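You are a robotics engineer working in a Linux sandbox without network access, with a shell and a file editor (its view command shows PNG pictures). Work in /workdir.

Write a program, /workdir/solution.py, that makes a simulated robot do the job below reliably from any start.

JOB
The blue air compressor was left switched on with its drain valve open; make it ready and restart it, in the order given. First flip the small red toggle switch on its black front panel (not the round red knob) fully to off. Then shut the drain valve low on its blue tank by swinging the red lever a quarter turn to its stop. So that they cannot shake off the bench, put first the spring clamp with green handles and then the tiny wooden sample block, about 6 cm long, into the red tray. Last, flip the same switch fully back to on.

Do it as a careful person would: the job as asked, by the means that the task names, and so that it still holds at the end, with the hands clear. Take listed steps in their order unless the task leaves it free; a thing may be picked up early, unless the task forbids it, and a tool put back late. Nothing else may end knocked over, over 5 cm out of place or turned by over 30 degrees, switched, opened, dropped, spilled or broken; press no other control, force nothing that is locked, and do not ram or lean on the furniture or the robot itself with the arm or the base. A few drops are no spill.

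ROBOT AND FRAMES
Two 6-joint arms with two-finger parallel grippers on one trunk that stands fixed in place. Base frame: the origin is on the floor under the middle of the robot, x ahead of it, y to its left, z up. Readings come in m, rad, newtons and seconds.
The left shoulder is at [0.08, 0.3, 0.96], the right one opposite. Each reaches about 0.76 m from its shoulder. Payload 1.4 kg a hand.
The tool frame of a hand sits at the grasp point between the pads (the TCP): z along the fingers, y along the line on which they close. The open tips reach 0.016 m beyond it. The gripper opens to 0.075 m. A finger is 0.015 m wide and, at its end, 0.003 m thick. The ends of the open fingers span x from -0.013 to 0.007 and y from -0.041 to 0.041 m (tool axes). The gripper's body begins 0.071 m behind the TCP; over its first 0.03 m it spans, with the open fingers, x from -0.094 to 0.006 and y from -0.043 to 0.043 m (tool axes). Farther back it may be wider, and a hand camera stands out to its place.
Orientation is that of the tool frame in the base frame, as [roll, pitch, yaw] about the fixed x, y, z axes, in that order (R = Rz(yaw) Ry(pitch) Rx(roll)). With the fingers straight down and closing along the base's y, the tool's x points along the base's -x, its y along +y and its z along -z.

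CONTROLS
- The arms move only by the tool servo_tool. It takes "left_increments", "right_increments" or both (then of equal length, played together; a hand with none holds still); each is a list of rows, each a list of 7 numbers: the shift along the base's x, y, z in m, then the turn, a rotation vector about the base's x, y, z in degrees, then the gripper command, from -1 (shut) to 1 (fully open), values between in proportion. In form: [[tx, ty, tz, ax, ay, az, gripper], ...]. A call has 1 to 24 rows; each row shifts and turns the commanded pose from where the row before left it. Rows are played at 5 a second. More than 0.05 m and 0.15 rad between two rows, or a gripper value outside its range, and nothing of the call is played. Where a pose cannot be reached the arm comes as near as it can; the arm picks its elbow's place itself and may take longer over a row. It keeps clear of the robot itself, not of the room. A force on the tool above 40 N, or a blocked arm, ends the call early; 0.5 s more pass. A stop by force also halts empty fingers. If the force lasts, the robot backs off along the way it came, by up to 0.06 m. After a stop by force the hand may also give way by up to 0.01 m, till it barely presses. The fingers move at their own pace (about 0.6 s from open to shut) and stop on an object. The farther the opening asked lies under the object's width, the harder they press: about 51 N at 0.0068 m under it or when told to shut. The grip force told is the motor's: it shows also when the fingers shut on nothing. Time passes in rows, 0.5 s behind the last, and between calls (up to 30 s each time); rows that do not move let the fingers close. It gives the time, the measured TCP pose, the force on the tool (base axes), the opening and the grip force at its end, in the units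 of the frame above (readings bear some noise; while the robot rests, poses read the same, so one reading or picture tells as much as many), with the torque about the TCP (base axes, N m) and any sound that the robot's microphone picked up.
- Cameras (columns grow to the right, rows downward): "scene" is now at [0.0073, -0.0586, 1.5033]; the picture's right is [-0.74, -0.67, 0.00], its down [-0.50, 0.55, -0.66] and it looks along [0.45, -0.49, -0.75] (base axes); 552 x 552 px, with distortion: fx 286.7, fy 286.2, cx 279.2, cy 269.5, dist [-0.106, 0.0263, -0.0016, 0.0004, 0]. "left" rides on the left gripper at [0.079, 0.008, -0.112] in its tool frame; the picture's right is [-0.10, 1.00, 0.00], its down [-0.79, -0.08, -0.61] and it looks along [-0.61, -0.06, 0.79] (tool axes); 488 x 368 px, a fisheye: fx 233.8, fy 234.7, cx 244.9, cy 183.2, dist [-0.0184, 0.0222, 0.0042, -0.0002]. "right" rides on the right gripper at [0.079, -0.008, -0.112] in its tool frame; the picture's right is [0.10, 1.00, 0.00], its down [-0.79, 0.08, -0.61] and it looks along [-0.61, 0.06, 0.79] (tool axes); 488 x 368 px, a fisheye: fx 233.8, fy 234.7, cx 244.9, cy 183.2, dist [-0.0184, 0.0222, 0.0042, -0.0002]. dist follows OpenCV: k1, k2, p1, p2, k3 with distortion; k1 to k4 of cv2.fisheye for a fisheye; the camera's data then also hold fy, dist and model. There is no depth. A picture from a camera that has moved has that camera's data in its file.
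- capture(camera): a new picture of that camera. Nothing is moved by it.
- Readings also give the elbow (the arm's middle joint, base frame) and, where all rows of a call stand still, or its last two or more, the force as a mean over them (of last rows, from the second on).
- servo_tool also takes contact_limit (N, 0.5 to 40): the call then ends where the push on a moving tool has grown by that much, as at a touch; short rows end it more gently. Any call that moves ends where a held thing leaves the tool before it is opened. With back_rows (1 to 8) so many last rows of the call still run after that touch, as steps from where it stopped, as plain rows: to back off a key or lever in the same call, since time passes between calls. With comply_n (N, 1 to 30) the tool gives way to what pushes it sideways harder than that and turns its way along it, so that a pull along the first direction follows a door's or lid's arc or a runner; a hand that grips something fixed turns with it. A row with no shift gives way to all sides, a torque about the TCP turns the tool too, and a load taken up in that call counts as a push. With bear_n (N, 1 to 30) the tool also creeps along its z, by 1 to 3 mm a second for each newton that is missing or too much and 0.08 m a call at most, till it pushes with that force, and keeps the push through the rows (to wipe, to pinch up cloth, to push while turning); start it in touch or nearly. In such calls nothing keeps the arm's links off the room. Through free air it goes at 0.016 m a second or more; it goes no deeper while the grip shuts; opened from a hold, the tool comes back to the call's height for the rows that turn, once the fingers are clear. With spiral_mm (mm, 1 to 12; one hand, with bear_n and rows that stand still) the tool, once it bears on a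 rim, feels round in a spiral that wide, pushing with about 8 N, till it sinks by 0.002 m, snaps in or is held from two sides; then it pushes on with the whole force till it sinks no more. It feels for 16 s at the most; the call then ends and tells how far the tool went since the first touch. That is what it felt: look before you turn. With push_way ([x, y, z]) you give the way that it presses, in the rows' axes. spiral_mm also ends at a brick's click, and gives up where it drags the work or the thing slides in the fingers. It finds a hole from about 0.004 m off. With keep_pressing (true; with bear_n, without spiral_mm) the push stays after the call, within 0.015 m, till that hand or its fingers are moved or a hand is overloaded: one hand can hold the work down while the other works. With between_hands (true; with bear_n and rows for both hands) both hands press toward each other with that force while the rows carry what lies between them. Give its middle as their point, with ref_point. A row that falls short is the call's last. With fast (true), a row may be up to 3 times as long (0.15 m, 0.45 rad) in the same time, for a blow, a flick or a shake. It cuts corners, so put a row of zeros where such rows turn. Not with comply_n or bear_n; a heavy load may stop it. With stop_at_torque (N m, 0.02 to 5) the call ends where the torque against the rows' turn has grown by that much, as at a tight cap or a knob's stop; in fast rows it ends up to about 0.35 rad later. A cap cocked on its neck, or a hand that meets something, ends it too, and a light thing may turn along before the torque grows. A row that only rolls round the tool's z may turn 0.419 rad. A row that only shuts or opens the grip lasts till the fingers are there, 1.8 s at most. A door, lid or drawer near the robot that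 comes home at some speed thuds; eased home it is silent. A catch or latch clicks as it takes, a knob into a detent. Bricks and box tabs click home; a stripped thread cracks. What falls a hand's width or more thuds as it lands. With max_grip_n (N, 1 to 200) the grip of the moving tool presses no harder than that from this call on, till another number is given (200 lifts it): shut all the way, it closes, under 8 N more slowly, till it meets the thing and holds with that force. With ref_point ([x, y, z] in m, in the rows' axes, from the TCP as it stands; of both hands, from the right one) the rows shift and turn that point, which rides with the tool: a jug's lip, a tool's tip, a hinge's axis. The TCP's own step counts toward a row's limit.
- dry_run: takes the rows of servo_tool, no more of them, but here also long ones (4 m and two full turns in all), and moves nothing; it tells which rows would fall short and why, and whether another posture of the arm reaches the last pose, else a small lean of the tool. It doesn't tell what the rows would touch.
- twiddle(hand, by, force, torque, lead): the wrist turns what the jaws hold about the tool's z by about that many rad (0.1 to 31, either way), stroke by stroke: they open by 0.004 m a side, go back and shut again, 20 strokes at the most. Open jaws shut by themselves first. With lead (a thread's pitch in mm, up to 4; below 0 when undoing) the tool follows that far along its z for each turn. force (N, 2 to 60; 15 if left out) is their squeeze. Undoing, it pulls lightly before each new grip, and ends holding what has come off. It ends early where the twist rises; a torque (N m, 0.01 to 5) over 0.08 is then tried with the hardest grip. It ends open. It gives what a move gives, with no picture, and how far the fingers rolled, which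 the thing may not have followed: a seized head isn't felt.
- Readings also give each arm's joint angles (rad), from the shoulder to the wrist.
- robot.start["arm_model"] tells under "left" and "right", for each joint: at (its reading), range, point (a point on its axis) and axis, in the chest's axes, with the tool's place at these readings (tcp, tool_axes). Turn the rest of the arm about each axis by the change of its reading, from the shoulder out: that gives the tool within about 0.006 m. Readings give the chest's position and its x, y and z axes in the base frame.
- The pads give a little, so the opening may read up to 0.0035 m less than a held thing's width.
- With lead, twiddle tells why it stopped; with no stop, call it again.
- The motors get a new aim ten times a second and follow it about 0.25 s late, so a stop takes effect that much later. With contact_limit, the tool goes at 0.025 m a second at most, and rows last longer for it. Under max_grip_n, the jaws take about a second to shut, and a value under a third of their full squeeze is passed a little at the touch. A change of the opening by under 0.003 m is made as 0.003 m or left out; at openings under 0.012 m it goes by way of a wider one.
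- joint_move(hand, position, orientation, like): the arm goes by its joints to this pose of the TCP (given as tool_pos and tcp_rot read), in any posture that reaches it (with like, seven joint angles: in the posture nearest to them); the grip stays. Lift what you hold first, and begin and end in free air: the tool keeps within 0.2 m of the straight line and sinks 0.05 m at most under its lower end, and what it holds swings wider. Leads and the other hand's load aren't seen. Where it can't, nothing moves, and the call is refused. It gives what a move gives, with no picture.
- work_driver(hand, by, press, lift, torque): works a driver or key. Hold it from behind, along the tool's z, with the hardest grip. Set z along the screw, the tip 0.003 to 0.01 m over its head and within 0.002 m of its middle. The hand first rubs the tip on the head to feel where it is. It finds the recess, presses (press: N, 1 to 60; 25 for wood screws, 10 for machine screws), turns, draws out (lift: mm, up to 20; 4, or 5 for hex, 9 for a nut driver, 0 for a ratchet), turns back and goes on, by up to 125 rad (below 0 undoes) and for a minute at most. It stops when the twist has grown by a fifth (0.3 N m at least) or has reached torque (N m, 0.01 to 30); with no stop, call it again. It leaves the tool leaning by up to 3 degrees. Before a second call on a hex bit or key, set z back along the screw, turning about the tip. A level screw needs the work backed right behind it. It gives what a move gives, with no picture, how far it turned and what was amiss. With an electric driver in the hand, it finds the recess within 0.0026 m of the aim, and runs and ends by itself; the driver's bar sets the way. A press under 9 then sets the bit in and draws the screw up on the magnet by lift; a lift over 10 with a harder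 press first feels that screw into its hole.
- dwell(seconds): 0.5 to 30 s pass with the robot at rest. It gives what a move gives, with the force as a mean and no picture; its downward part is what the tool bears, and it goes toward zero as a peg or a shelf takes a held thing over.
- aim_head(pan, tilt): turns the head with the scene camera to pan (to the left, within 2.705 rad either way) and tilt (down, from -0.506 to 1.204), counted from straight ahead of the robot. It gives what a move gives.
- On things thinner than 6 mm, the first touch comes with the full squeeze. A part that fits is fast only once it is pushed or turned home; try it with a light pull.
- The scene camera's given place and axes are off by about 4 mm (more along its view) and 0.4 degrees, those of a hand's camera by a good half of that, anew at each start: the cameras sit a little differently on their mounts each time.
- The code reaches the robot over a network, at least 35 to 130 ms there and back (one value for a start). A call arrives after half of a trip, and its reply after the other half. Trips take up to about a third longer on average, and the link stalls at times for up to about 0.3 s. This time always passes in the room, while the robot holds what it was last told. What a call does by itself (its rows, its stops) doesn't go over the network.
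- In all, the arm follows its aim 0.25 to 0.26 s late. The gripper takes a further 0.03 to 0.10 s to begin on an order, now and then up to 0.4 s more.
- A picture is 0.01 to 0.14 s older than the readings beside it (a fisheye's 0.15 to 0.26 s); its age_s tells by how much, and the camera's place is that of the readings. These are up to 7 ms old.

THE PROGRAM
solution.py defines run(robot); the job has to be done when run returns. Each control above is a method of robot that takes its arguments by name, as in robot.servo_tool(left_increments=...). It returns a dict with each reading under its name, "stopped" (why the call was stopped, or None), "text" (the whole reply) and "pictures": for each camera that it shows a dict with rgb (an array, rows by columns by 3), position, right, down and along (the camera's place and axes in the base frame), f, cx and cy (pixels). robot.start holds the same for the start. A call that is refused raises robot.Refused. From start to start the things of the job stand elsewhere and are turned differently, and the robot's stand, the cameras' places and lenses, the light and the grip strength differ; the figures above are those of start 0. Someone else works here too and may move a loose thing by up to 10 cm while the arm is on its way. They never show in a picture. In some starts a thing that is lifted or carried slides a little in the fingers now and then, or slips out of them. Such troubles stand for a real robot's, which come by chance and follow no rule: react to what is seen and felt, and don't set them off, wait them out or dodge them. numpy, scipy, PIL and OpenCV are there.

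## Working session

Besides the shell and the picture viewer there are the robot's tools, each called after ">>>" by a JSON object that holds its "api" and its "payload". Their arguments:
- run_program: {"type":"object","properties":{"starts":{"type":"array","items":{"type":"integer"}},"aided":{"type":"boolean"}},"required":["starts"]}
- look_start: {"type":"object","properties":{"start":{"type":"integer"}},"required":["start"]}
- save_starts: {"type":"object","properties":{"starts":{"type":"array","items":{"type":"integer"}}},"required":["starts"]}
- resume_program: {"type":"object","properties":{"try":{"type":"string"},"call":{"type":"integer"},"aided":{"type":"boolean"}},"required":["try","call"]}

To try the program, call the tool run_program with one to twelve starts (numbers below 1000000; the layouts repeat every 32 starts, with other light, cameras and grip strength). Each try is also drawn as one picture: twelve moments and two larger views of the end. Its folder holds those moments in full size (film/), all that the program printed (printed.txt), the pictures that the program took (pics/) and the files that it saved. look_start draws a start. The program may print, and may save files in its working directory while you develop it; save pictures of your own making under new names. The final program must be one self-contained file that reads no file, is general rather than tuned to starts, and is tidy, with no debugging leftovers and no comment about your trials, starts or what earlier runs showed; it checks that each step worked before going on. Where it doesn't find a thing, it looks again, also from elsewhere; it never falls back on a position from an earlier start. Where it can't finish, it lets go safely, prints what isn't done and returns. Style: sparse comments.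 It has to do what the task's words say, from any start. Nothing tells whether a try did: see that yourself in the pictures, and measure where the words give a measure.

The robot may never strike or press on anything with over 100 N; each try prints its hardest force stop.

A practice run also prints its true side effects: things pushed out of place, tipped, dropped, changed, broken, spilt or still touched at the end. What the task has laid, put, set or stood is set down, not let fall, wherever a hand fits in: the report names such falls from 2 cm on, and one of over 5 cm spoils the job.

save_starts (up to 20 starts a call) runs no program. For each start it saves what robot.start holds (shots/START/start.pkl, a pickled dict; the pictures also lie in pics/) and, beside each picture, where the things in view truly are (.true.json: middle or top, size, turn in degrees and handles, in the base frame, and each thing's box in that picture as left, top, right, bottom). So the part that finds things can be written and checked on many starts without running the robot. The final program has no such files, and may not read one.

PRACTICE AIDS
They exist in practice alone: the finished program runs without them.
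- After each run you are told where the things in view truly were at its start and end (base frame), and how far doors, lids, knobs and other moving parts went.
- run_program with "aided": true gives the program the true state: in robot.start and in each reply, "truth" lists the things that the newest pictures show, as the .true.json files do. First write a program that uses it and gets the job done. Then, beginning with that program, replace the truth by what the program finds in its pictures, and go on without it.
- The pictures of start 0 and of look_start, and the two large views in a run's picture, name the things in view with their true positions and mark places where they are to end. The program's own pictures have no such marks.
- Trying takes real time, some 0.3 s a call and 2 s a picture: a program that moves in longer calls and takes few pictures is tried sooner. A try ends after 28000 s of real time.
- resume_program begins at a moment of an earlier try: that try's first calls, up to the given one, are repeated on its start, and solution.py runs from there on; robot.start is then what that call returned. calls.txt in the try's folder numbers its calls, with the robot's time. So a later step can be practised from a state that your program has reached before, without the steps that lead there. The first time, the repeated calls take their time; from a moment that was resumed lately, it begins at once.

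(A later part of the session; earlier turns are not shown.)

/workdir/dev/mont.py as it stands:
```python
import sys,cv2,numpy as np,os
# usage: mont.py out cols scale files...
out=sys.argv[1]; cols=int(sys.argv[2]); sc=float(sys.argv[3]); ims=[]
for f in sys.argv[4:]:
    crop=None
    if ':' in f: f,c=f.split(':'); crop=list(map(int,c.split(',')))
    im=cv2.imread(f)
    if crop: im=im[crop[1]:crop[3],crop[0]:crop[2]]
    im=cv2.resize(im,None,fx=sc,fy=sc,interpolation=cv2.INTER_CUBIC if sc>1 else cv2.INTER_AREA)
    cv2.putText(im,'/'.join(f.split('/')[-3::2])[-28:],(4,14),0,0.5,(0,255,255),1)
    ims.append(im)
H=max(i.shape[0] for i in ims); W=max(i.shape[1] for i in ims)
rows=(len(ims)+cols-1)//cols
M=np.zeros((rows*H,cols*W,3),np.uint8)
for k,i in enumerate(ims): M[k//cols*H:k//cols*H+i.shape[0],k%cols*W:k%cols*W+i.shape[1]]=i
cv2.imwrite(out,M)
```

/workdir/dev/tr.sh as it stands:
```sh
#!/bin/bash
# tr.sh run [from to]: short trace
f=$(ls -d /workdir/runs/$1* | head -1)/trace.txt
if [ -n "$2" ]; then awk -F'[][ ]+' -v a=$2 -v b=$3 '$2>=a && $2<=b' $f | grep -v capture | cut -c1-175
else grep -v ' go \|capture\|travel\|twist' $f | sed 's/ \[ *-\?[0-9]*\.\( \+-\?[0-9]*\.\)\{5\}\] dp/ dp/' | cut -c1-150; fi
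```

>>> {"api": "run_program", "payload": {"starts": [4,0,7,16], "aided": true}}

```text
start 4: the program ran to its end; ended at 303 s after 181 calls; force stops 0; side effects: none; picture: runs/013_start4/film.png
truly, at the start (base frame, m): compressor switch middle [0.731, 0.08, 1.064], turned to 24.0 degrees (shut -24.0, open 24.0); tank drain valve middle [0.737, 0.11, 0.951], turned to 90.0 degrees (shut 0.0, open 90.0); spring clamp middle [0.484, 0.176, 0.89], turned -139.0 degrees; reject tray middle [0.558, -0.045, 0.91], turned 90.0 degrees; oak sample middle [0.402, -0.033, 0.889], turned -143.0 degrees; nailer safety nose middle [0.44, -0.192, 0.906], slid to -0.0 (shut 0.0, open 0.006); spring clamp handle middle [0.451, 0.2, 0.89], turned to -0.0 degrees (shut 0.0, open 38.0); nailer trigger middle [0.494, -0.315, 0.906], slid to -0.0 (shut 0.0, open 0.006); brad nailer middle [0.537, -0.295, 0.906], turned 90.0 degrees; newel block middle [0.53, 0.4, 0.924], turned -10.0 degrees; nailer magazine middle [0.56, -0.201, 0.904], slid to 0.0 (shut 0.0, open 0.11); pulls drawer middle [0.564, -0.123, 0.761], slid to 0.0 (shut 0.0, open 0.328); nailer magazine catch middle [0.625, -0.186, 0.906], turned to -0.0 degrees (shut 0.0, open 14.0); hinges drawer middle [0.564, 0.493, 0.761], slid to 0.0 (shut 0.0, open 0.328); niche back middle [0.43, -0.65, 0.886], turned -93.0 degrees
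truly, at the end (base frame, m): compressor switch middle [0.731, 0.08, 1.064], turned to 23.7 degrees (shut -24.0, open 24.0); tank drain valve middle [0.737, 0.091, 0.931], turned to -0.0 degrees (shut 0.0, open 90.0); spring clamp middle [0.568, -0.047, 0.894], turned -91.0 degrees; reject tray middle [0.558, -0.045, 0.91], turned 90.0 degrees; oak sample middle [0.402, -0.033, 0.889], turned -143.0 degrees; brad nailer middle [0.537, -0.295, 0.906], turned 90.0 degrees; nailer trigger middle [0.494, -0.315, 0.906], slid to -0.0 (shut 0.0, open 0.006); niche back middle [0.43, -0.65, 0.886], turned -93.0 degrees; newel block middle [0.53, 0.4, 0.924], turned -10.0 degrees; nailer safety nose middle [0.44, -0.192, 0.906], slid to -0.0 (shut 0.0, open 0.006); staple gun lever middle [0.631, -0.704, 1.004], turned to -0.0 degrees (shut 0.0, open 24.0); nailer magazine middle [0.56, -0.201, 0.904], slid to 0.0 (shut 0.0, open 0.11); staple gun middle [0.63, -0.708, 0.927], turned -100.0 degrees
truly, parts that move: compressor switch turns from -24 (shut) to 24 (open) degrees: 24 at the start, -24 to 24 on the way, 23.7 at the end; tank drain valve turns from 0 (shut) to 90 (open) degrees: 90 at the start, -0 to 90 on the way, -0 at the end; nailer safety nose slides from 0 (shut) to 6 (open) mm: -0 at the start, -0 to -0 on the way, -0 at the end; spring clamp handle turns from 0 (shut) to 38 (open) degrees: -0 at the start, -0 to -0 on the way, -0 at the end; nailer trigger slides from 0 (shut) to 6 (open) mm: -0 at the start, -0 to -0 on the way, -0 at the end; nailer magazine slides from 0 (shut) to 110 (open) mm: 0 at the start, 0 to 0 on the way, 0 at the end; pulls drawer slides from 0 (shut) to 328 (open) mm: 0 at the start, 0 to 0 on the way, 0 at the end; nailer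 magazine catch turns from 0 (shut) to 14 (open) degrees: -0 at the start, -0 to -0 on the way, -0 at the end
Done: switch off
Done: drain valve shut
Done: clamp into the tray
Done: block into the tray
Done: switch on

start 0: the program ran to its end; ended at 330 s after 251 calls; force stops 0; side effects: none; picture: runs/013_start0/film.png
truly, at the start (base frame, m): tank drain valve middle [0.634, -0.621, 0.951], turned to 90.0 degrees (shut 0.0, open 90.0); spring clamp middle [0.391, -0.35, 0.89], turned 75.0 degrees; reject tray middle [0.398, -0.603, 0.91], turned 45.0 degrees; oak sample middle [0.317, -0.47, 0.889], turned 48.0 degrees; spring clamp handle middle [0.432, -0.352, 0.89], turned to -0.0 degrees (shut 0.0, open 38.0); vise screw middle [0.685, 0.118, 0.888], turned to 3547.5 degrees (shut 0.0, open 7200.0); pulls drawer middle [0.347, -0.662, 0.761], slid to 0.0 (shut 0.0, open 0.328); newel block middle [0.693, -0.269, 0.924], turned -55.0 degrees; nailer magazine middle [0.289, -0.714, 0.904], slid to 0.0 (shut 0.0, open 0.11); vise jaw middle [0.757, 0.092, 0.955], slid to 0.0493 (shut 0.0, open 0.1)
truly, at the end (base frame, m): tank drain valve middle [0.621, -0.634, 0.931], turned to -0.0 degrees (shut 0.0, open 90.0); spring clamp middle [0.459, -0.615, 0.894], turned -137.0 degrees; reject tray middle [0.4, -0.604, 0.91], turned 44.0 degrees; oak sample middle [0.355, -0.594, 0.893], turned 44.0 degrees; nailer safety nose middle [0.211, -0.624, 0.906], slid to -0.0 (shut 0.0, open 0.006); nailer trigger middle [0.162, -0.749, 0.906], slid to -0.0 (shut 0.0, open 0.006); brad nailer middle [0.206, -0.765, 0.906], turned 45.0 degrees; nailer magazine middle [0.289, -0.714, 0.904], slid to 0.0 (shut 0.0, open 0.11);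 nailer magazine catch middle [0.345, -0.751, 0.906], turned to -0.0 degrees (shut 0.0, open 14.0); spring clamp handle middle [0.425, -0.592, 0.894], turned to -0.0 degrees (shut 0.0, open 38.0); vise screw middle [0.685, 0.118, 0.888], turned to 3547.5 degrees (shut 0.0, open 7200.0)
truly, parts that move: tank drain valve turns from 0 (shut) to 90 (open) degrees: 90 at the start, -0 to 90 on the way, -0 at the end; spring clamp handle turns from 0 (shut) to 38 (open) degrees: -0 at the start, -0 to -0 on the way, -0 at the end; vise screw turns from 0 (shut) to 7200 (open) degrees: 3547.5 at the start, 3547.5 to 3547.5 on the way, 3547.5 at the end; pulls drawer slides from 0 (shut) to 328 (open) mm: 0 at the start, 0 to 0 on the way, 0 at the end; nailer magazine slides from 0 (shut) to 110 (open) mm: 0 at the start, 0 to 0 on the way, 0 at the end; vise jaw slides from 0 (shut) to 100 (open) mm: 49.3 at the start, 49.3 to 49.3 on the way, 49.3 at the end; air regulator knob turns from -90 (shut) to 90 (open) degrees: 45 at the start, 45 to 45 on the way, 45 at the end; safety valve ring slides from 0 (shut) to 8 (open) mm: -0 at the start, -0 to -0 on the way, -0 at the end
Done: switch off
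Done: drain valve shut
Done: clamp into the tray
Done: block into the tray
Done: switch on

start 7: the program crashed; ended at 718 s after 421 calls; force stops 0; side effects: none; picture: runs/013_start7/film.png
truly, at the start (base frame, m): compressor switch middle [0.637, 0.609, 1.064], turned to 24.0 degrees (shut -24.0, open 24.0); tank drain valve middle [0.621, 0.634, 0.951], turned to 90.0 degrees (shut 0.0, open 90.0); spring clamp middle [0.385, 0.482, 0.89], turned 44.0 degrees; reject tray middle [0.603, 0.398, 0.91], turned 135.0 degrees; oak sample middle [0.468, 0.252, 0.889], turned 141.0 degrees; spring clamp handle middle [0.419, 0.459, 0.89], turned to -0.0 degrees (shut 0.0, open 38.0); nailer safety nose middle [0.624, 0.211, 0.906], slid to -0.0 (shut 0.0, open 0.006); pulls drawer middle [0.662, 0.347, 0.761], slid to 0.0 (shut 0.0, open 0.328); newel block middle [0.269, 0.693, 0.924], turned 35.0 degrees; nailer magazine middle [0.714, 0.289, 0.904], slid to 0.0 (shut 0.0, open 0.11)
truly, at the end (base frame, m): compressor switch middle [0.637, 0.609, 1.052], turned to -24.0 degrees (shut -24.0, open 24.0); tank drain valve middle [0.634, 0.621, 0.931], turned to -0.0 degrees (shut 0.0, open 90.0); spring clamp middle [0.588, 0.488, 0.894], turned 41.0 degrees; reject tray middle [0.631, 0.424, 0.91], turned 127.0 degrees; oak sample middle [0.468, 0.252, 0.889], turned 141.0 degrees; vise jaw middle [-0.092, 0.757, 0.955], slid to 0.0493 (shut 0.0, open 0.1); vise screw middle [-0.118, 0.685, 0.888], turned to 3547.5 degrees (shut 0.0, open 7200.0); newel block middle [0.269, 0.693, 0.924], turned 35.0 degrees
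truly, parts that move: compressor switch turns from -24 (shut) to 24 (open) degrees: 24 at the start, -24 to 24 on the way, -24 at the end; tank drain valve turns from 0 (shut) to 90 (open) degrees: 90 at the start, -0 to 90 on the way, -0 at the end; spring clamp handle turns from 0 (shut) to 38 (open) degrees: -0 at the start, -0 to -0 on the way, -0 at the end; nailer safety nose slides from 0 (shut) to 6 (open) mm: -0 at the start, -0 to -0 on the way, -0 at the end; pulls drawer slides from 0 (shut) to 328 (open) mm: 0 at the start, 0 to 0 on the way, 0 at the end; nailer magazine slides from 0 (shut) to 110 (open) mm: 0 at the start, 0 to 0 on the way, 0 at the end; air regulator knob turns from -90 (shut) to 90 (open) degrees: 45 at the start, 45 to 45 on the way, 45 at the end; vise jaw slides from 0 (shut) to 100 (open) mm: 49.3 at the start, 49.3 to 49.3 on the way, 49.3 at the end
Done: switch off
Done: drain valve shut
Trying again: the clamp did not get down
Trying again: the clamp did not get down
Trouble: the clamp was not found
Trouble: the clamp was not found
Trouble: the clamp was not found
dev call limit

start 16: the program ran to its end; ended at 431 s after 268 calls; force stops 0; side effects: none; picture: runs/013_start16/film.png
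truly, at the start (base frame, m): compressor switch middle [0.681, -0.12, 1.064], turned to 24.0 degrees (shut -24.0, open 24.0); tank drain valve middle [0.687, -0.09, 0.951], turned to 90.0 degrees (shut 0.0, open 90.0); spring clamp middle [0.463, -0.01, 0.89], turned 18.0 degrees; reject tray middle [0.463, -0.272, 0.91], turned 0.0 degrees; oak sample middle [0.301, -0.164, 0.889], turned 65.0 degrees; vise jaw middle [0.27, 0.5, 0.955], slid to 0.0493 (shut 0.0, open 0.1); vise screw middle [0.201, 0.468, 0.888], turned to 3547.5 degrees (shut 0.0, open 7200.0); nailer trigger middle [0.444, -0.515, 0.906], slid to -0.0 (shut 0.0, open 0.006); brad nailer middle [0.487, -0.495, 0.906], turned 90.0 degrees; nailer magazine middle [0.51, -0.401, 0.904], slid to 0.0 (shut 0.0, open 0.11); pulls drawer middle [0.514, -0.323, 0.761], slid to 0.0 (shut 0.0, open 0.328); nailer magazine catch middle [0.575, -0.386, 0.906], turned to -0.0 degrees (shut 0.0, open 14.0); newel block middle [0.48, 0.2, 0.924], turned -10.0 degrees; mixing cup middle [0.37, 0.81, 0.93], turned -90.0 degrees; niche back middle [0.38, -0.85, 0.886], turned -93.0 degrees; hinges drawer middle [0.514, 0.293, 0.761], slid to 0.0 (shut 0.0, open 0.328)
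truly, at the end (base frame, m): compressor switch middle [0.681, -0.12, 1.064], turned to 24.0 degrees (shut -24.0, open 24.0); tank drain valve middle [0.688, -0.11, 0.931], turned to -0.0 degrees (shut 0.0, open 90.0); spring clamp middle [0.45, -0.284, 0.894], turned 1.0 degrees; reject tray middle [0.468, -0.272, 0.91], turned -1.0 degrees; oak sample middle [0.464, -0.226, 0.893], turned -3.0 degrees; vise jaw middle [0.27, 0.5, 0.955], slid to 0.0493 (shut 0.0, open 0.1); nailer trigger middle [0.444, -0.515, 0.906], slid to -0.0 (shut 0.0, open 0.006); brad nailer middle [0.487, -0.495, 0.906], turned 90.0 degrees; newel block middle [0.48, 0.2, 0.924], turned -10.0 degrees; nailer magazine middle [0.51, -0.401, 0.904], slid to 0.0 (shut 0.0, open 0.11); vise screw middle [0.201, 0.468, 0.888], turned to 3547.5 degrees (shut 0.0, open 7200.0); spring clamp handle middle [0.46, -0.323, 0.894], turned to -0.0 degrees (shut 0.0, open 38.0); nailer magazine catch middle [0.575, -0.386, 0.906], turned to -0.0 degrees (shut 0.0, open 14.0); safety valve ring middle [0.675, 0.07, 1.058], slid to -0.0 (shut 0.0, open 0.008); hinges drawer middle [0.514, 0.293, 0.761], slid to 0.0 (shut 0.0, open 0.328); niche back middle [0.38, -0.85, 0.886], turned -93.0 degrees
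truly, parts that move: compressor switch turns from -24 (shut) to 24 (open) degrees: 24 at the start, -24 to 24 on the way, 24 at the end; tank drain valve turns from 0 (shut) to 90 (open) degrees: 90 at the start, -0 to 90 on the way, -0 at the end; vise jaw slides from 0 (shut) to 100 (open) mm: 49.3 at the start, 49.3 to 49.3 on the way, 49.3 at the end; vise screw turns from 0 (shut) to 7200 (open) degrees: 3547.5 at the start, 3547.5 to 3547.5 on the way, 3547.5 at the end; nailer trigger slides from 0 (shut) to 6 (open) mm: -0 at the start, -0 to -0 on the way, -0 at the end; nailer magazine slides from 0 (shut) to 110 (open) mm: 0 at the start, 0 to 0 on the way, 0 at the end; pulls drawer slides from 0 (shut) to 328 (open) mm: 0 at the start, 0 to 0 on the way, 0 at the end; nailer magazine catch turns from 0 (shut) to 14 (open) degrees: -0 at the start, -0 to -0 on the way, -0 at the end
Done: switch off
Done: drain valve shut
Trying again: the clamp did not get down
Trying again: the clamp did not get down
Done: clamp into the tray
Done: block into the tray
Done: switch on
```

```bash
cd /workdir; dev/tr.sh 013_start4 | grep -v 'panel\|stroke\|pinched\|pressed\|click'; echo; dev/tr.sh 013_start7 | grep -v 'panel\|stroke\|pinched\|pressed\|click' | head -70
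```

```text
[ 10  18.7] spot tray [0.93 0.   0.   0.  ] off -2 -9 -0
[ 10  18.7] spot timber [0.37 0.   0.   0.  ] off -267 -508 -80
[ 10  18.7] spot clamp [0.86 0.   0.   0.  ] off -2 -6 0
[ 10  18.7] spot block [0.9 0.  0.  0. ] off -4 -9 -0
[ 81 109.8] spot tray [0.94 0.   0.   0.  ] off -2 -9 -0
[ 81 109.8] spot clamp [0.86 0.   0.   0.  ] off -2 -6 0
[ 81 109.8] carry clamp right cost 3.51 pick 0.69 lay 2.82 (best 2.82) lean -40 width 0.041  
[ 85 126.1] look clamp right 1.02 anchored dp [-2. -2.  5.] change [9. 5. 0.] off 7 -1 0
[ 88 130.1] look clamp right 0.94  dp [ 0.  1. -0.] change [ 1.  1. -0.] off 8 -0 0
[ 91 134.8] gripped clamp 0.0408 [-0.  1. -3.] [-4.9 -6.3 -0.3]
[ 92 136.8] lifted clamp 0.0408
[ 92 136.8] berth [-0.022  0.     3.142] 3.05
[ 95 144.1] look tray right 1.12  dp [ 0.  2. -1.] change [ 0.  0. -0.] off -2 -9 -0
[ 95 144.1] berth [-0.011  0.     3.142] 3.20
[102 155.2] down 0.0408 [-0. -1. -0.] [6.7 1.4 0.7]
[107 160.4] look clamp right 0.93 anchored dp [ 2. -0. -0.] change [ 1. -1. -1.] off 0 5 0
[112 169.8] spot tray [0.94 0.   0.   0.  ] off -2 -9 -0
[112 169.8] spot block [0.91 0.   0.   0.  ] off -4 -9 -1
[112 169.8] carry block right cost 2.79 pick 1.03 lay 1.76 (best 1.76) lean -32 width 0.060  
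[115 180.1] look block right 1.11 anchored dp [-9. -3.  7.] change [-2. -4.  1.] off -6 -13 0
[118 183.0] look block NOT SEEN 0.46
[123 192.3] spot tray [0.93 0.   0.   0.  ] off -2 -9 -0
[123 192.3] spot block [0.46 0.   0.   0.  ] off -150 461 35
[123 192.3] carry block left cost 3.87 pick 0.17 lay inf (best 1.39) lean 0 width 0.019  RELAY
[126 201.8] look block NOT SEEN 0.38
[130 207.2] spot tray [0.93 0.   0.   0.  ] off -2 -9 -0
[130 207.2] spot block [0.35 0.   0.   0.  ] off -167 428 51
[130 207.2] carry block left cost 2.51 pick 0.20 lay inf (best 0.01) lean -8 width 0.030  RELAY
[133 216.7] look block NOT SEEN 0.41
[137 222.2] spot tray [0.93 0.   0.   0.  ] off -2 -9 -0
[137 222.2] spot block [0. 0. 0. 0.] 
[140 228.8] spot tray [0.94 0.   0.   0.  ] off 2 -7 -0
[140 228.8] spot block [0. 0. 0. 0.] 
[143 235.4] spot tray [0.96 0.95 0.55 0.  ] off -4 -4 0
[143 235.4] spot block [0.47 0.3  0.   0.  ] off -174 380 -38
[143 235.4] carry block left cost 2.60 pick 0.20 lay inf (best 0.09) lean 0 width 0.019  RELAY
[146 245.7] look block NOT SEEN 0.56
[150 251.7] spot tray [0.87 0.   0.   0.  ] off -2 -10 -0
[150 251.7] spot block [0. 0. 0. 0.] 
[153 258.0] spot tray [0.94 0.   0.   0.  ] off 2 -7 -0
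[153 258.0] spot block [0. 0. 0. 0.] 
[156 265.0] spot tray [0.96 0.94 0.56 0.  ] off -4 -4 0
[156 265.0] spot block [0.47 0.45 0.31 0.  ] off 135 -33 5

[  9  19.4] spot tray [0.85 0.   0.   0.  ] off 2 4 -1
[  9  19.4] spot timber [0. 0. 0. 0.] 
[  9  19.4] spot clamp [0. 0. 0. 0.] 
[  9  19.4] spot block [0.71 0.   0.   0.  ] off -42 239 81
[ 79 109.8] spot tray [0.82 0.   0.   0.  ] off 1 4 -1
[ 79 109.8] spot clamp [0. 0. 0. 0.] 
[ 82 117.1] spot tray [0. 0. 0. 0.] 
[ 82 117.1] spot clamp [0. 0. 0. 0.] 
[ 85 124.6] spot tray [0.83 0.   0.   0.  ] off 7 2 -0
[ 85 124.6] spot clamp [0. 0. 0. 0.] 
[ 88 135.6] look clamp NOT SEEN 0.09
[ 91 140.1] look clamp NOT SEEN 0.16
[ 94 143.7] look clamp left 0.70 anchored dp [ 1. -1.  2.] change [ -7. 128.  44.] off 11 5 -0
[ 94 143.7] carry clamp left cost 4.90 pick 0.51 lay 4.39 (best 2.81) lean -32 width 0.041  
[ 97 150.3] look clamp left 0.93 anchored dp [-2. -5. -5.] change [-11.  -4.  -0.] off -0 1 -1
[102 156.4] look clamp left 0.79 anchored dp [-0. -1. -7.] change [-3. -2.  1.] off -3 -1 0
[110 166.3] gripped clamp 0.0408 [-0.  0. -1.] [-2.2 -1.5  0.2]
[111 168.3]    ! servo_tool {'stopped in row 7 (left hand)': 'the held thing left the tool; the commanded pose is now the measured one'} stopped in ro
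[111 168.3] STOPPED stopped in row 7 (left hand): the held thing left the tool; the commanded pose is now the measured one
[111 168.3] lifted clamp 0.0
[116 175.2] spot tray [0.84 0.   0.   0.  ] off 2 4 -1
[116 175.2] spot clamp [0. 0. 0. 0.] 
[119 182.8] spot tray [0. 0. 0. 0.] 
[119 182.8] spot clamp [0. 0. 0. 0.] 
[122 190.6] spot tray [0.69 0.52 0.   0.  ] off 8 1 -1
[122 190.6] spot clamp [0. 0. 0. 0.] 
[125 202.3] look clamp NOT SEEN 0.09
[128 207.0] look clamp NOT SEEN 0.18
[131 210.8] look clamp NOT SEEN 0.20
[134 214.9] look clamp NOT SEEN 0.34
[137 218.7] look clamp left 0.76 anchored dp [ 2. -3.  1.] change [31. 39. 55.] off 8 3 0
[137 218.7] carry clamp left cost 5.37 pick 0.35 lay 5.02 (best 2.82) lean -24 width 0.041  
[140 224.9] look clamp left 0.96 anchored dp [ 3. -3. -5.] change [-2. -2. -1.] off 6 1 -0
[143 229.1] look clamp left 0.77 anchored dp [ 9. -5. -7.] change [-1. -7.  1.] off 5 -6 0
[150 238.1] gripped clamp 0.0408 [-0. -1. -1.] [-2.6  0.   0.4]
[151 239.8] lifted clamp 0.0408
[151 239.8] berth [-0.031  0.047  4.712] 4.38
[154 245.6] look tray left 0.96  dp [ 7. -5. -5.] change [ 0. -1.  1.] off 8 0 0
[154 245.6] berth [-0.031  0.047  4.712] 4.53
[157 252.4] BLOCKED
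[159 256.2] BLOCKED
[160 257.4] down 0.0408 [18. 11. 33.] [-12.1  -2.8  -3.7]
[165 266.2] BLOCKED
[172 276.0] spot tray [0.53 0.   0.   0.  ] off -4 11 -0
[172 276.0] spot clamp [0. 0. 0. 0.] 
[175 283.3] spot tray [0.53 0.   0.   0.  ] off -8 10 -0
[175 283.3] spot clamp [0. 0. 0. 0.] 
[178 291.4] spot tray [0.81 0.   0.   0.  ] off 7 2 -0
[178 291.4] spot clamp [0. 0. 0. 0.] 
[181 302.7] look clamp NOT SEEN 0.12
[184 307.5] look clamp NOT SEEN 0.17
[187 311.3] look clamp NOT SEEN 0.28
[190 315.4] look clamp NOT SEEN 0.30
[193 319.1] look clamp left 0.72 anchored dp [ 1. -5.  2.] change [37. 40. 56.] off 7 2 -0
[193 319.1] carry clamp left cost 6.10 pick 1.20 lay 4.90 (best 4.38) lean -32 width 0.041  
[196 325.8] look clamp left 0.91 anchored dp [ 1. -5. -6.] change [-5. -3. -1.] off 2 -1 -1
[200 331.0] look clamp left 0.75 anchored dp [ 5. -3. -9.] change [-3. -2.  0.] off -1 -3 -0
[208 341.0] gripped clamp 0.0408 [-0. -1. -1.] [ 1.3 -0.1 -0.5]
[209 343.0] lifted clamp 0.0408
[209 343.0] berth [-0.027  0.049  4.712] 4.22
[212 348.5] look tray left 0.89  dp [ 6. -4. -6.] change [ 0. -1.  1.] off 7 1 0
[212 348.5] berth [-0.027  0.049  4.712] 4.18
[217 357.7] BLOCKED
[219 360.7] BLOCKED
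[220 361.7] down 0.0405 [18.  7. 40.] [-12.7  -3.1  -3.7]
[232 380.8] spot tray [0.75 0.   0.   0.  ] off -1 8 -1
[232 380.8] spot clamp [0. 0. 0. 0.] 
[235 387.9] spot tray [0. 0. 0. 0.] 
[235 387.9] spot clamp [0. 0. 0. 0.] 
[238 395.4] spot tray [0.86 0.   0.   0.  ] off 7 3 -1
```

```bash
cd /workdir; ls runs/013_start4 | grep -v panel | tr '\n' ' '; dev/tr.sh 013_start4 | tail -12; cd runs/013_start4; python ../../dev/mont.py /tmp/m.png 3 1.25 fit_010_timber.jpg fit_115_block.jpg fit_118_miss.jpg fit_123_block.jpg fit_126_miss.jpg fit_156_block.jpg
```

```text
calls.txt film film.png fit_010_block.jpg fit_010_clamp.jpg fit_010_timber.jpg fit_010_tray.jpg fit_081_clamp.jpg fit_081_tray.jpg fit_085_clamp.jpg fit_088_clamp.jpg fit_095_tray.jpg fit_107_clamp.jpg fit_112_block.jpg fit_112_tray.jpg fit_115_block.jpg fit_118_miss.jpg fit_123_block.jpg fit_123_tray.jpg fit_126_miss.jpg fit_130_block.jpg fit_130_tray.jpg fit_133_miss.jpg fit_137_tray.jpg fit_140_tray.jpg fit_143_block.jpg fit_143_tray.jpg fit_146_miss.jpg fit_150_tray.jpg fit_153_tray.jpg fit_156_block.jpg fit_156_tray.jpg log.pkl look_085.pkl look_088.pkl look_095.pkl look_107.pkl look_115.pkl look_118.pkl look_126.pkl look_133.pkl look_146.pkl pics printed.txt solution.py trace.txt [150 251.7] spot block [0. 0. 0. 0.] 
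[153 258.0] spot tray [0.94 0.   0.   0.  ] off 2 -7 -0
[153 258.0] spot block [0. 0. 0. 0.] 
[156 265.0] spot tray [0.96 0.94 0.56 0.  ] off -4 -4 0
[156 265.0] spot block [0.47 0.45 0.31 0.  ] off 135 -33 5
[156 265.0] stroke switch left from -24: cost 0.59 ypr [  0.  -2. -90.] sw 0 lead 22 turn 17 open 0.037 gaps [  2.  63. 113.]
[160 277.3] panel left dp [  5.  -2. -20.] angles [-23.6  -0.5] true -24.0 -0.0 [1.  1.  1.  1.  0.  0.  0.5] [1. 1.]
[164 280.8] panel left dp [  3.  -4. -21.] angles [-23.8  -0.5] true -24.0 -0.0 [1.  1.  1.  1.  0.  0.  0.5] [1. 1.]
[167 284.8] pinched 0.0068 force [-5.3  1.7  1. ]
[172 289.4]    ! servo_tool {'heard': 'click'} None
[174 291.6] pressed [ -2. -23. -20. -51.  -2. -11.] [-5.9  4.1 -4.9]
[179 296.4] panel left dp [  4.  -1. -20.] angles [18.3 -0.7] true 23.7 -0.0 [0.9 1.  1.  1.  0.  0.  0.6] [1. 1.]
```

View /tmp/m.png

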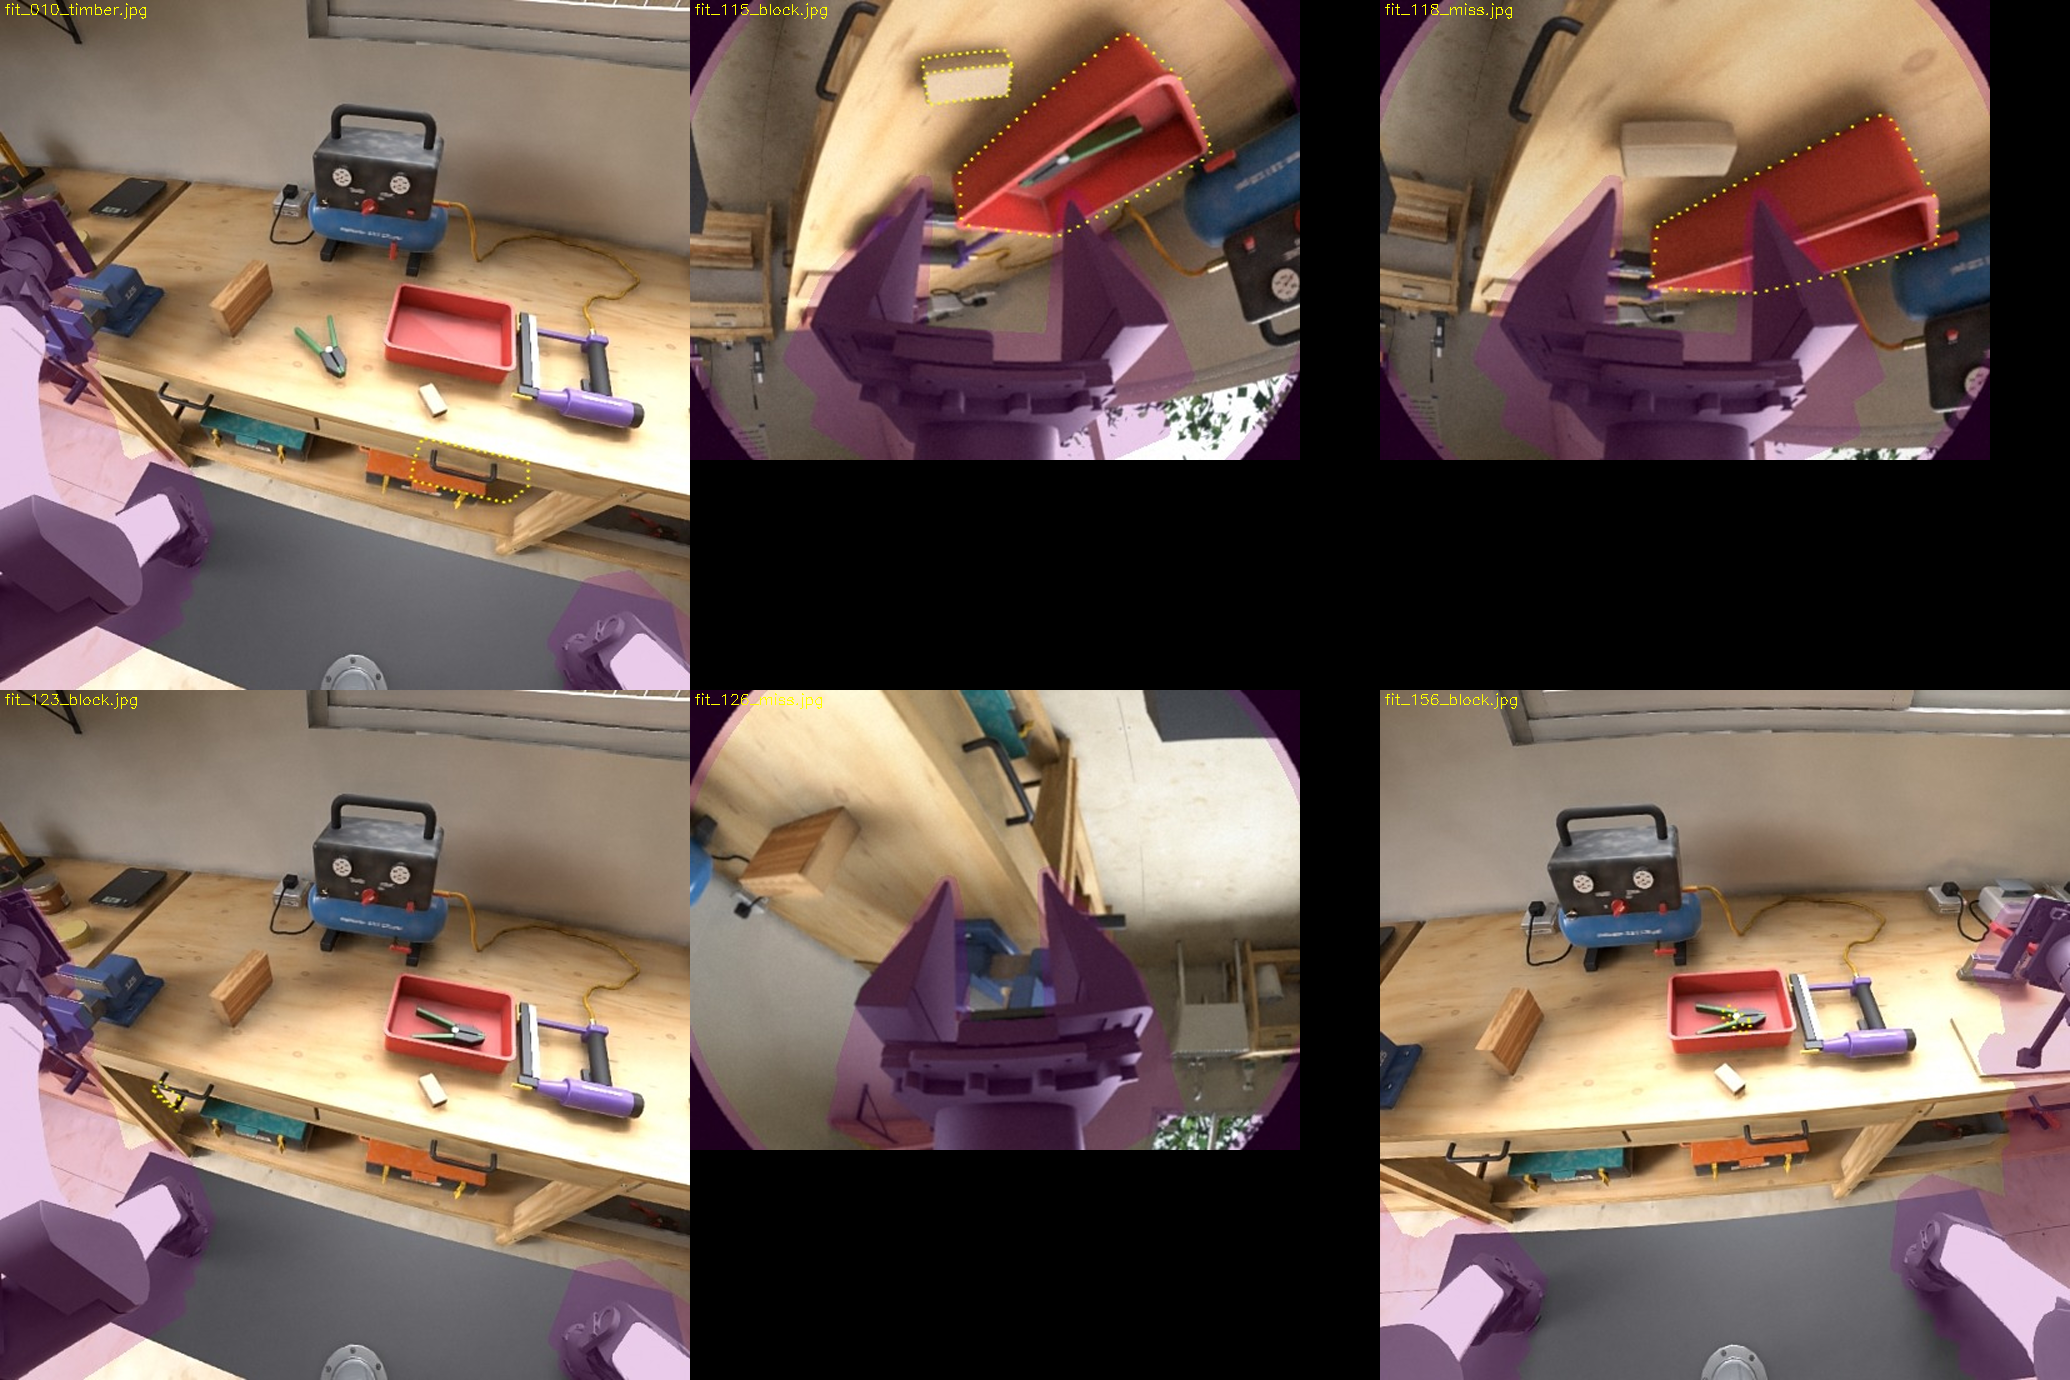

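```bash
cd /workdir; dev/tr.sh 013_start7 151 166; dev/tr.sh 013_start16 | grep -v 'panel\|stroke\|pinched\|pressed\|click' | head -40; cd runs/013_start7; python ../../dev/mont.py /tmp/m.png 3 1.1 fit_009_tray.jpg fit_079_tray.jpg fit_085_tray.jpg fit_094_clamp.jpg fit_102_clamp.jpg fit_154_tray.jpg
```

```text
[151 239.8]   go l 0 [-0.8 -1.1 -1.1] 0.5 deg moved [  -2. -227.   -3.    9.   -3.   -0.] lag [  0. -13.  -2.  -7.  -1.   1.]
[151 239.8] lifted clamp 0.0408
[151 239.8] berth [-0.031  0.047  4.712] 4.38
[151 239.8]  travel left 4 cost 0.16 margin 0.011
[152 244.5]   go l 0 [-2.1 -0.1 -3.7] 0.8 deg moved [-313.   78. -125.   78.  -36. -114.] lag [ -4.   7. -11.  -6.  -6.  -7.]
[154 245.6] look tray left 0.96  [-12.  32. -27.   6.   7.   1.] dp [ 7. -5. -5.] change [ 0. -1.  1.] off 8 0 0
[154 245.6] berth [-0.031  0.047  4.712] 4.53
[154 245.6]  travel left 3 cost 0.63 margin 0.000
[155 249.8]   go l 0 [-0.5 -0.2  1.7] 0.5 deg moved [  93.  498. -768.  302.   37.   73.] lag [  3.  24. -33.  11.   1.   1.]
[156 251.2]   go l 0 [ 6.8  2.3 23. ] 3.3 deg moved [ -2. 115. -93.  31.  -9.   0.] lag [ 3. 29. 37. -5.  3.  1.]
[157 252.4]   go l 1 [15.6 10.4 18.3] 5.7 deg moved [  2.  -2.  38. -72. -26.   1.] lag [ 1. 36. 68. 51. 35.  1.]
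[157 252.4] BLOCKED
[159 256.2]   go l 0 [15.7 10.9 29.5] 8.0 deg moved [  -3.  -67.  234. -120.   -8.    1.] lag [  3. 105.  37. 125.  54.   2.]
[159 256.2] BLOCKED
[160 257.4] down 0.0408 [18. 11. 33.] [-12.1  -2.8  -3.7]
[161 258.7]   go l 0 [ -1.    1.8 -11.4] 1.8 deg moved [ 10. -84. -71. 131.  58.   3.] lag [ -1. -47.  46. -30.  -1.   0.]
[161 258.7]  travel left 4 cost 0.47 margin 0.002
[162 261.8]   go l 0 [ -5.4  -3.  -21.8] 2.5 deg moved [ 216. -579. 1006. -458.   12.   36.] lag [ 1.  6. -7. -7. -2. -0.]
[163 264.0]   go l 0 [ 5.5  1.9 19.7] 2.5 deg moved [ -3. 189. -79.  35.  -2.   0.] lag [  2.  47.  20. -19.  -4.  -2.]
[164 265.2]   go l 1 [ 7.1  5.  10.6] 2.2 deg moved [  3.  22.   3. -19.  -4.  -3.] lag [ -0.  54.  43. -12.  -3.  -0.]
[165 266.2]   go l 2 [7.4 5.2 7. ] 2.3 deg moved [ -0.   1.  14. -18.  -0.   3.] lag [-2. 60. 53. 13. -1. -2.]
[165 266.2] BLOCKED
[ 11  21.4] spot tray [0.98 0.98 0.   0.  ] off -0 -6 -1
[ 11  21.4] spot timber [0.58 0.   0.   0.  ] off -0 -3 0
[ 11  21.4] spot clamp [0.87 0.   0.   0.  ] off -2 -5 -0
[ 11  21.4] spot block [0.96 0.   0.   0.  ] off -2 -5 -0
[ 44  70.6] BLOCKED
[102 139.7] spot tray [0.98 0.98 0.   0.  ] off -1 -7 0
[102 139.7] spot clamp [0.87 0.   0.   0.  ] off -2 -6 -0
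[102 139.7] carry clamp right cost 1.57 pick 0.28 lay 1.29 (best 1.08) lean -16 width 0.041  
[105 153.6] look clamp right 0.99  dp [-1.  2.  2.] change [ 3.  0. -0.] off 1 -5 -1
[108 157.7] look clamp right 0.86  dp [ 8.  6. -4.] change [ 4.  1. -0.] off 4 -5 -1
[115 167.6] gripped clamp 0.0406 [2. 1. 4.] [-0.6 -0.9 -2.2]
[116 169.5] lifted clamp 0.0406
[116 169.5] berth [-0.    -0.011  2.88 ] 1.88
[119 176.4] look tray right 0.95  dp [ 1. -0.  7.] change [ 3.  0. -0.] off 3 -7 0
[119 176.4] berth [-0.011  0.022  3.142] 2.11
[128 190.9] BLOCKED
[129 191.7] down 0.0406 [ 7. -1. 12.] [4.  0.8 2.5]
[134 201.3] BLOCKED
[141 212.9] spot tray [0.98 0.98 0.   0.  ] off -1 -7 0
[141 212.9] spot clamp [0.85 0.   0.   0.  ] off -3 -5 0
[141 212.9] carry clamp right cost 1.38 pick 0.44 lay 0.94 (best 0.94) lean -16 width 0.041  
[144 226.8] look clamp right 0.94  dp [-6.  2.  6.] change [2. 0. 0.] off -0 -5 0
[149 232.9] look clamp right 0.89  dp [ 4.  5. -1.] change [3. 1. 1.] off 3 -4 1
[159 245.0] gripped clamp 0.0418 [ 1.  1. -2.] [3.9 1.5 0.6]
[160 246.8] lifted clamp 0.0418
[160 246.8] berth [0.    0.011 3.142] 2.06
[163 253.5] look tray right 0.88  dp [-1.  1.  7.] change [3. 0. 0.] off 2 -7 0
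[163 253.5] berth [0.    0.011 3.403] 1.59
[171 266.9] BLOCKED
[172 267.9] down 0.0418 [ 6.  3. 16.] [ 1.3 -0.5  1.3]
[176 277.0] BLOCKED
[183 288.4] spot tray [0.98 0.98 0.   0.  ] off -0 -7 0
[183 288.4] spot clamp [0.86 0.   0.   0.  ] off -2 -5 0
[183 288.4] carry clamp right cost 1.92 pick 0.38 lay 1.55 (best 1.41) lean -24 width 0.041  
[186 301.8] look clamp right 0.98  dp [-7.  2.  6.] change [2. 0. 0.] off 0 -5 1
[189 306.7] look clamp right 0.86  dp [ 4.  6. -2.] change [ 1.  1. -0.] off 1 -4 1
[197 316.6] gripped clamp 0.042 [-1. -0.  2.] [-1.2 -0.7  0.1]
[198 318.5] lifted clamp 0.042
[198 318.5] berth [-0.011  0.022  3.142] 1.59
[201 325.2] look tray right 0.81  dp [ 2.  2. -3.] change [ 1. -0.  1.] off 1 -8 1
```

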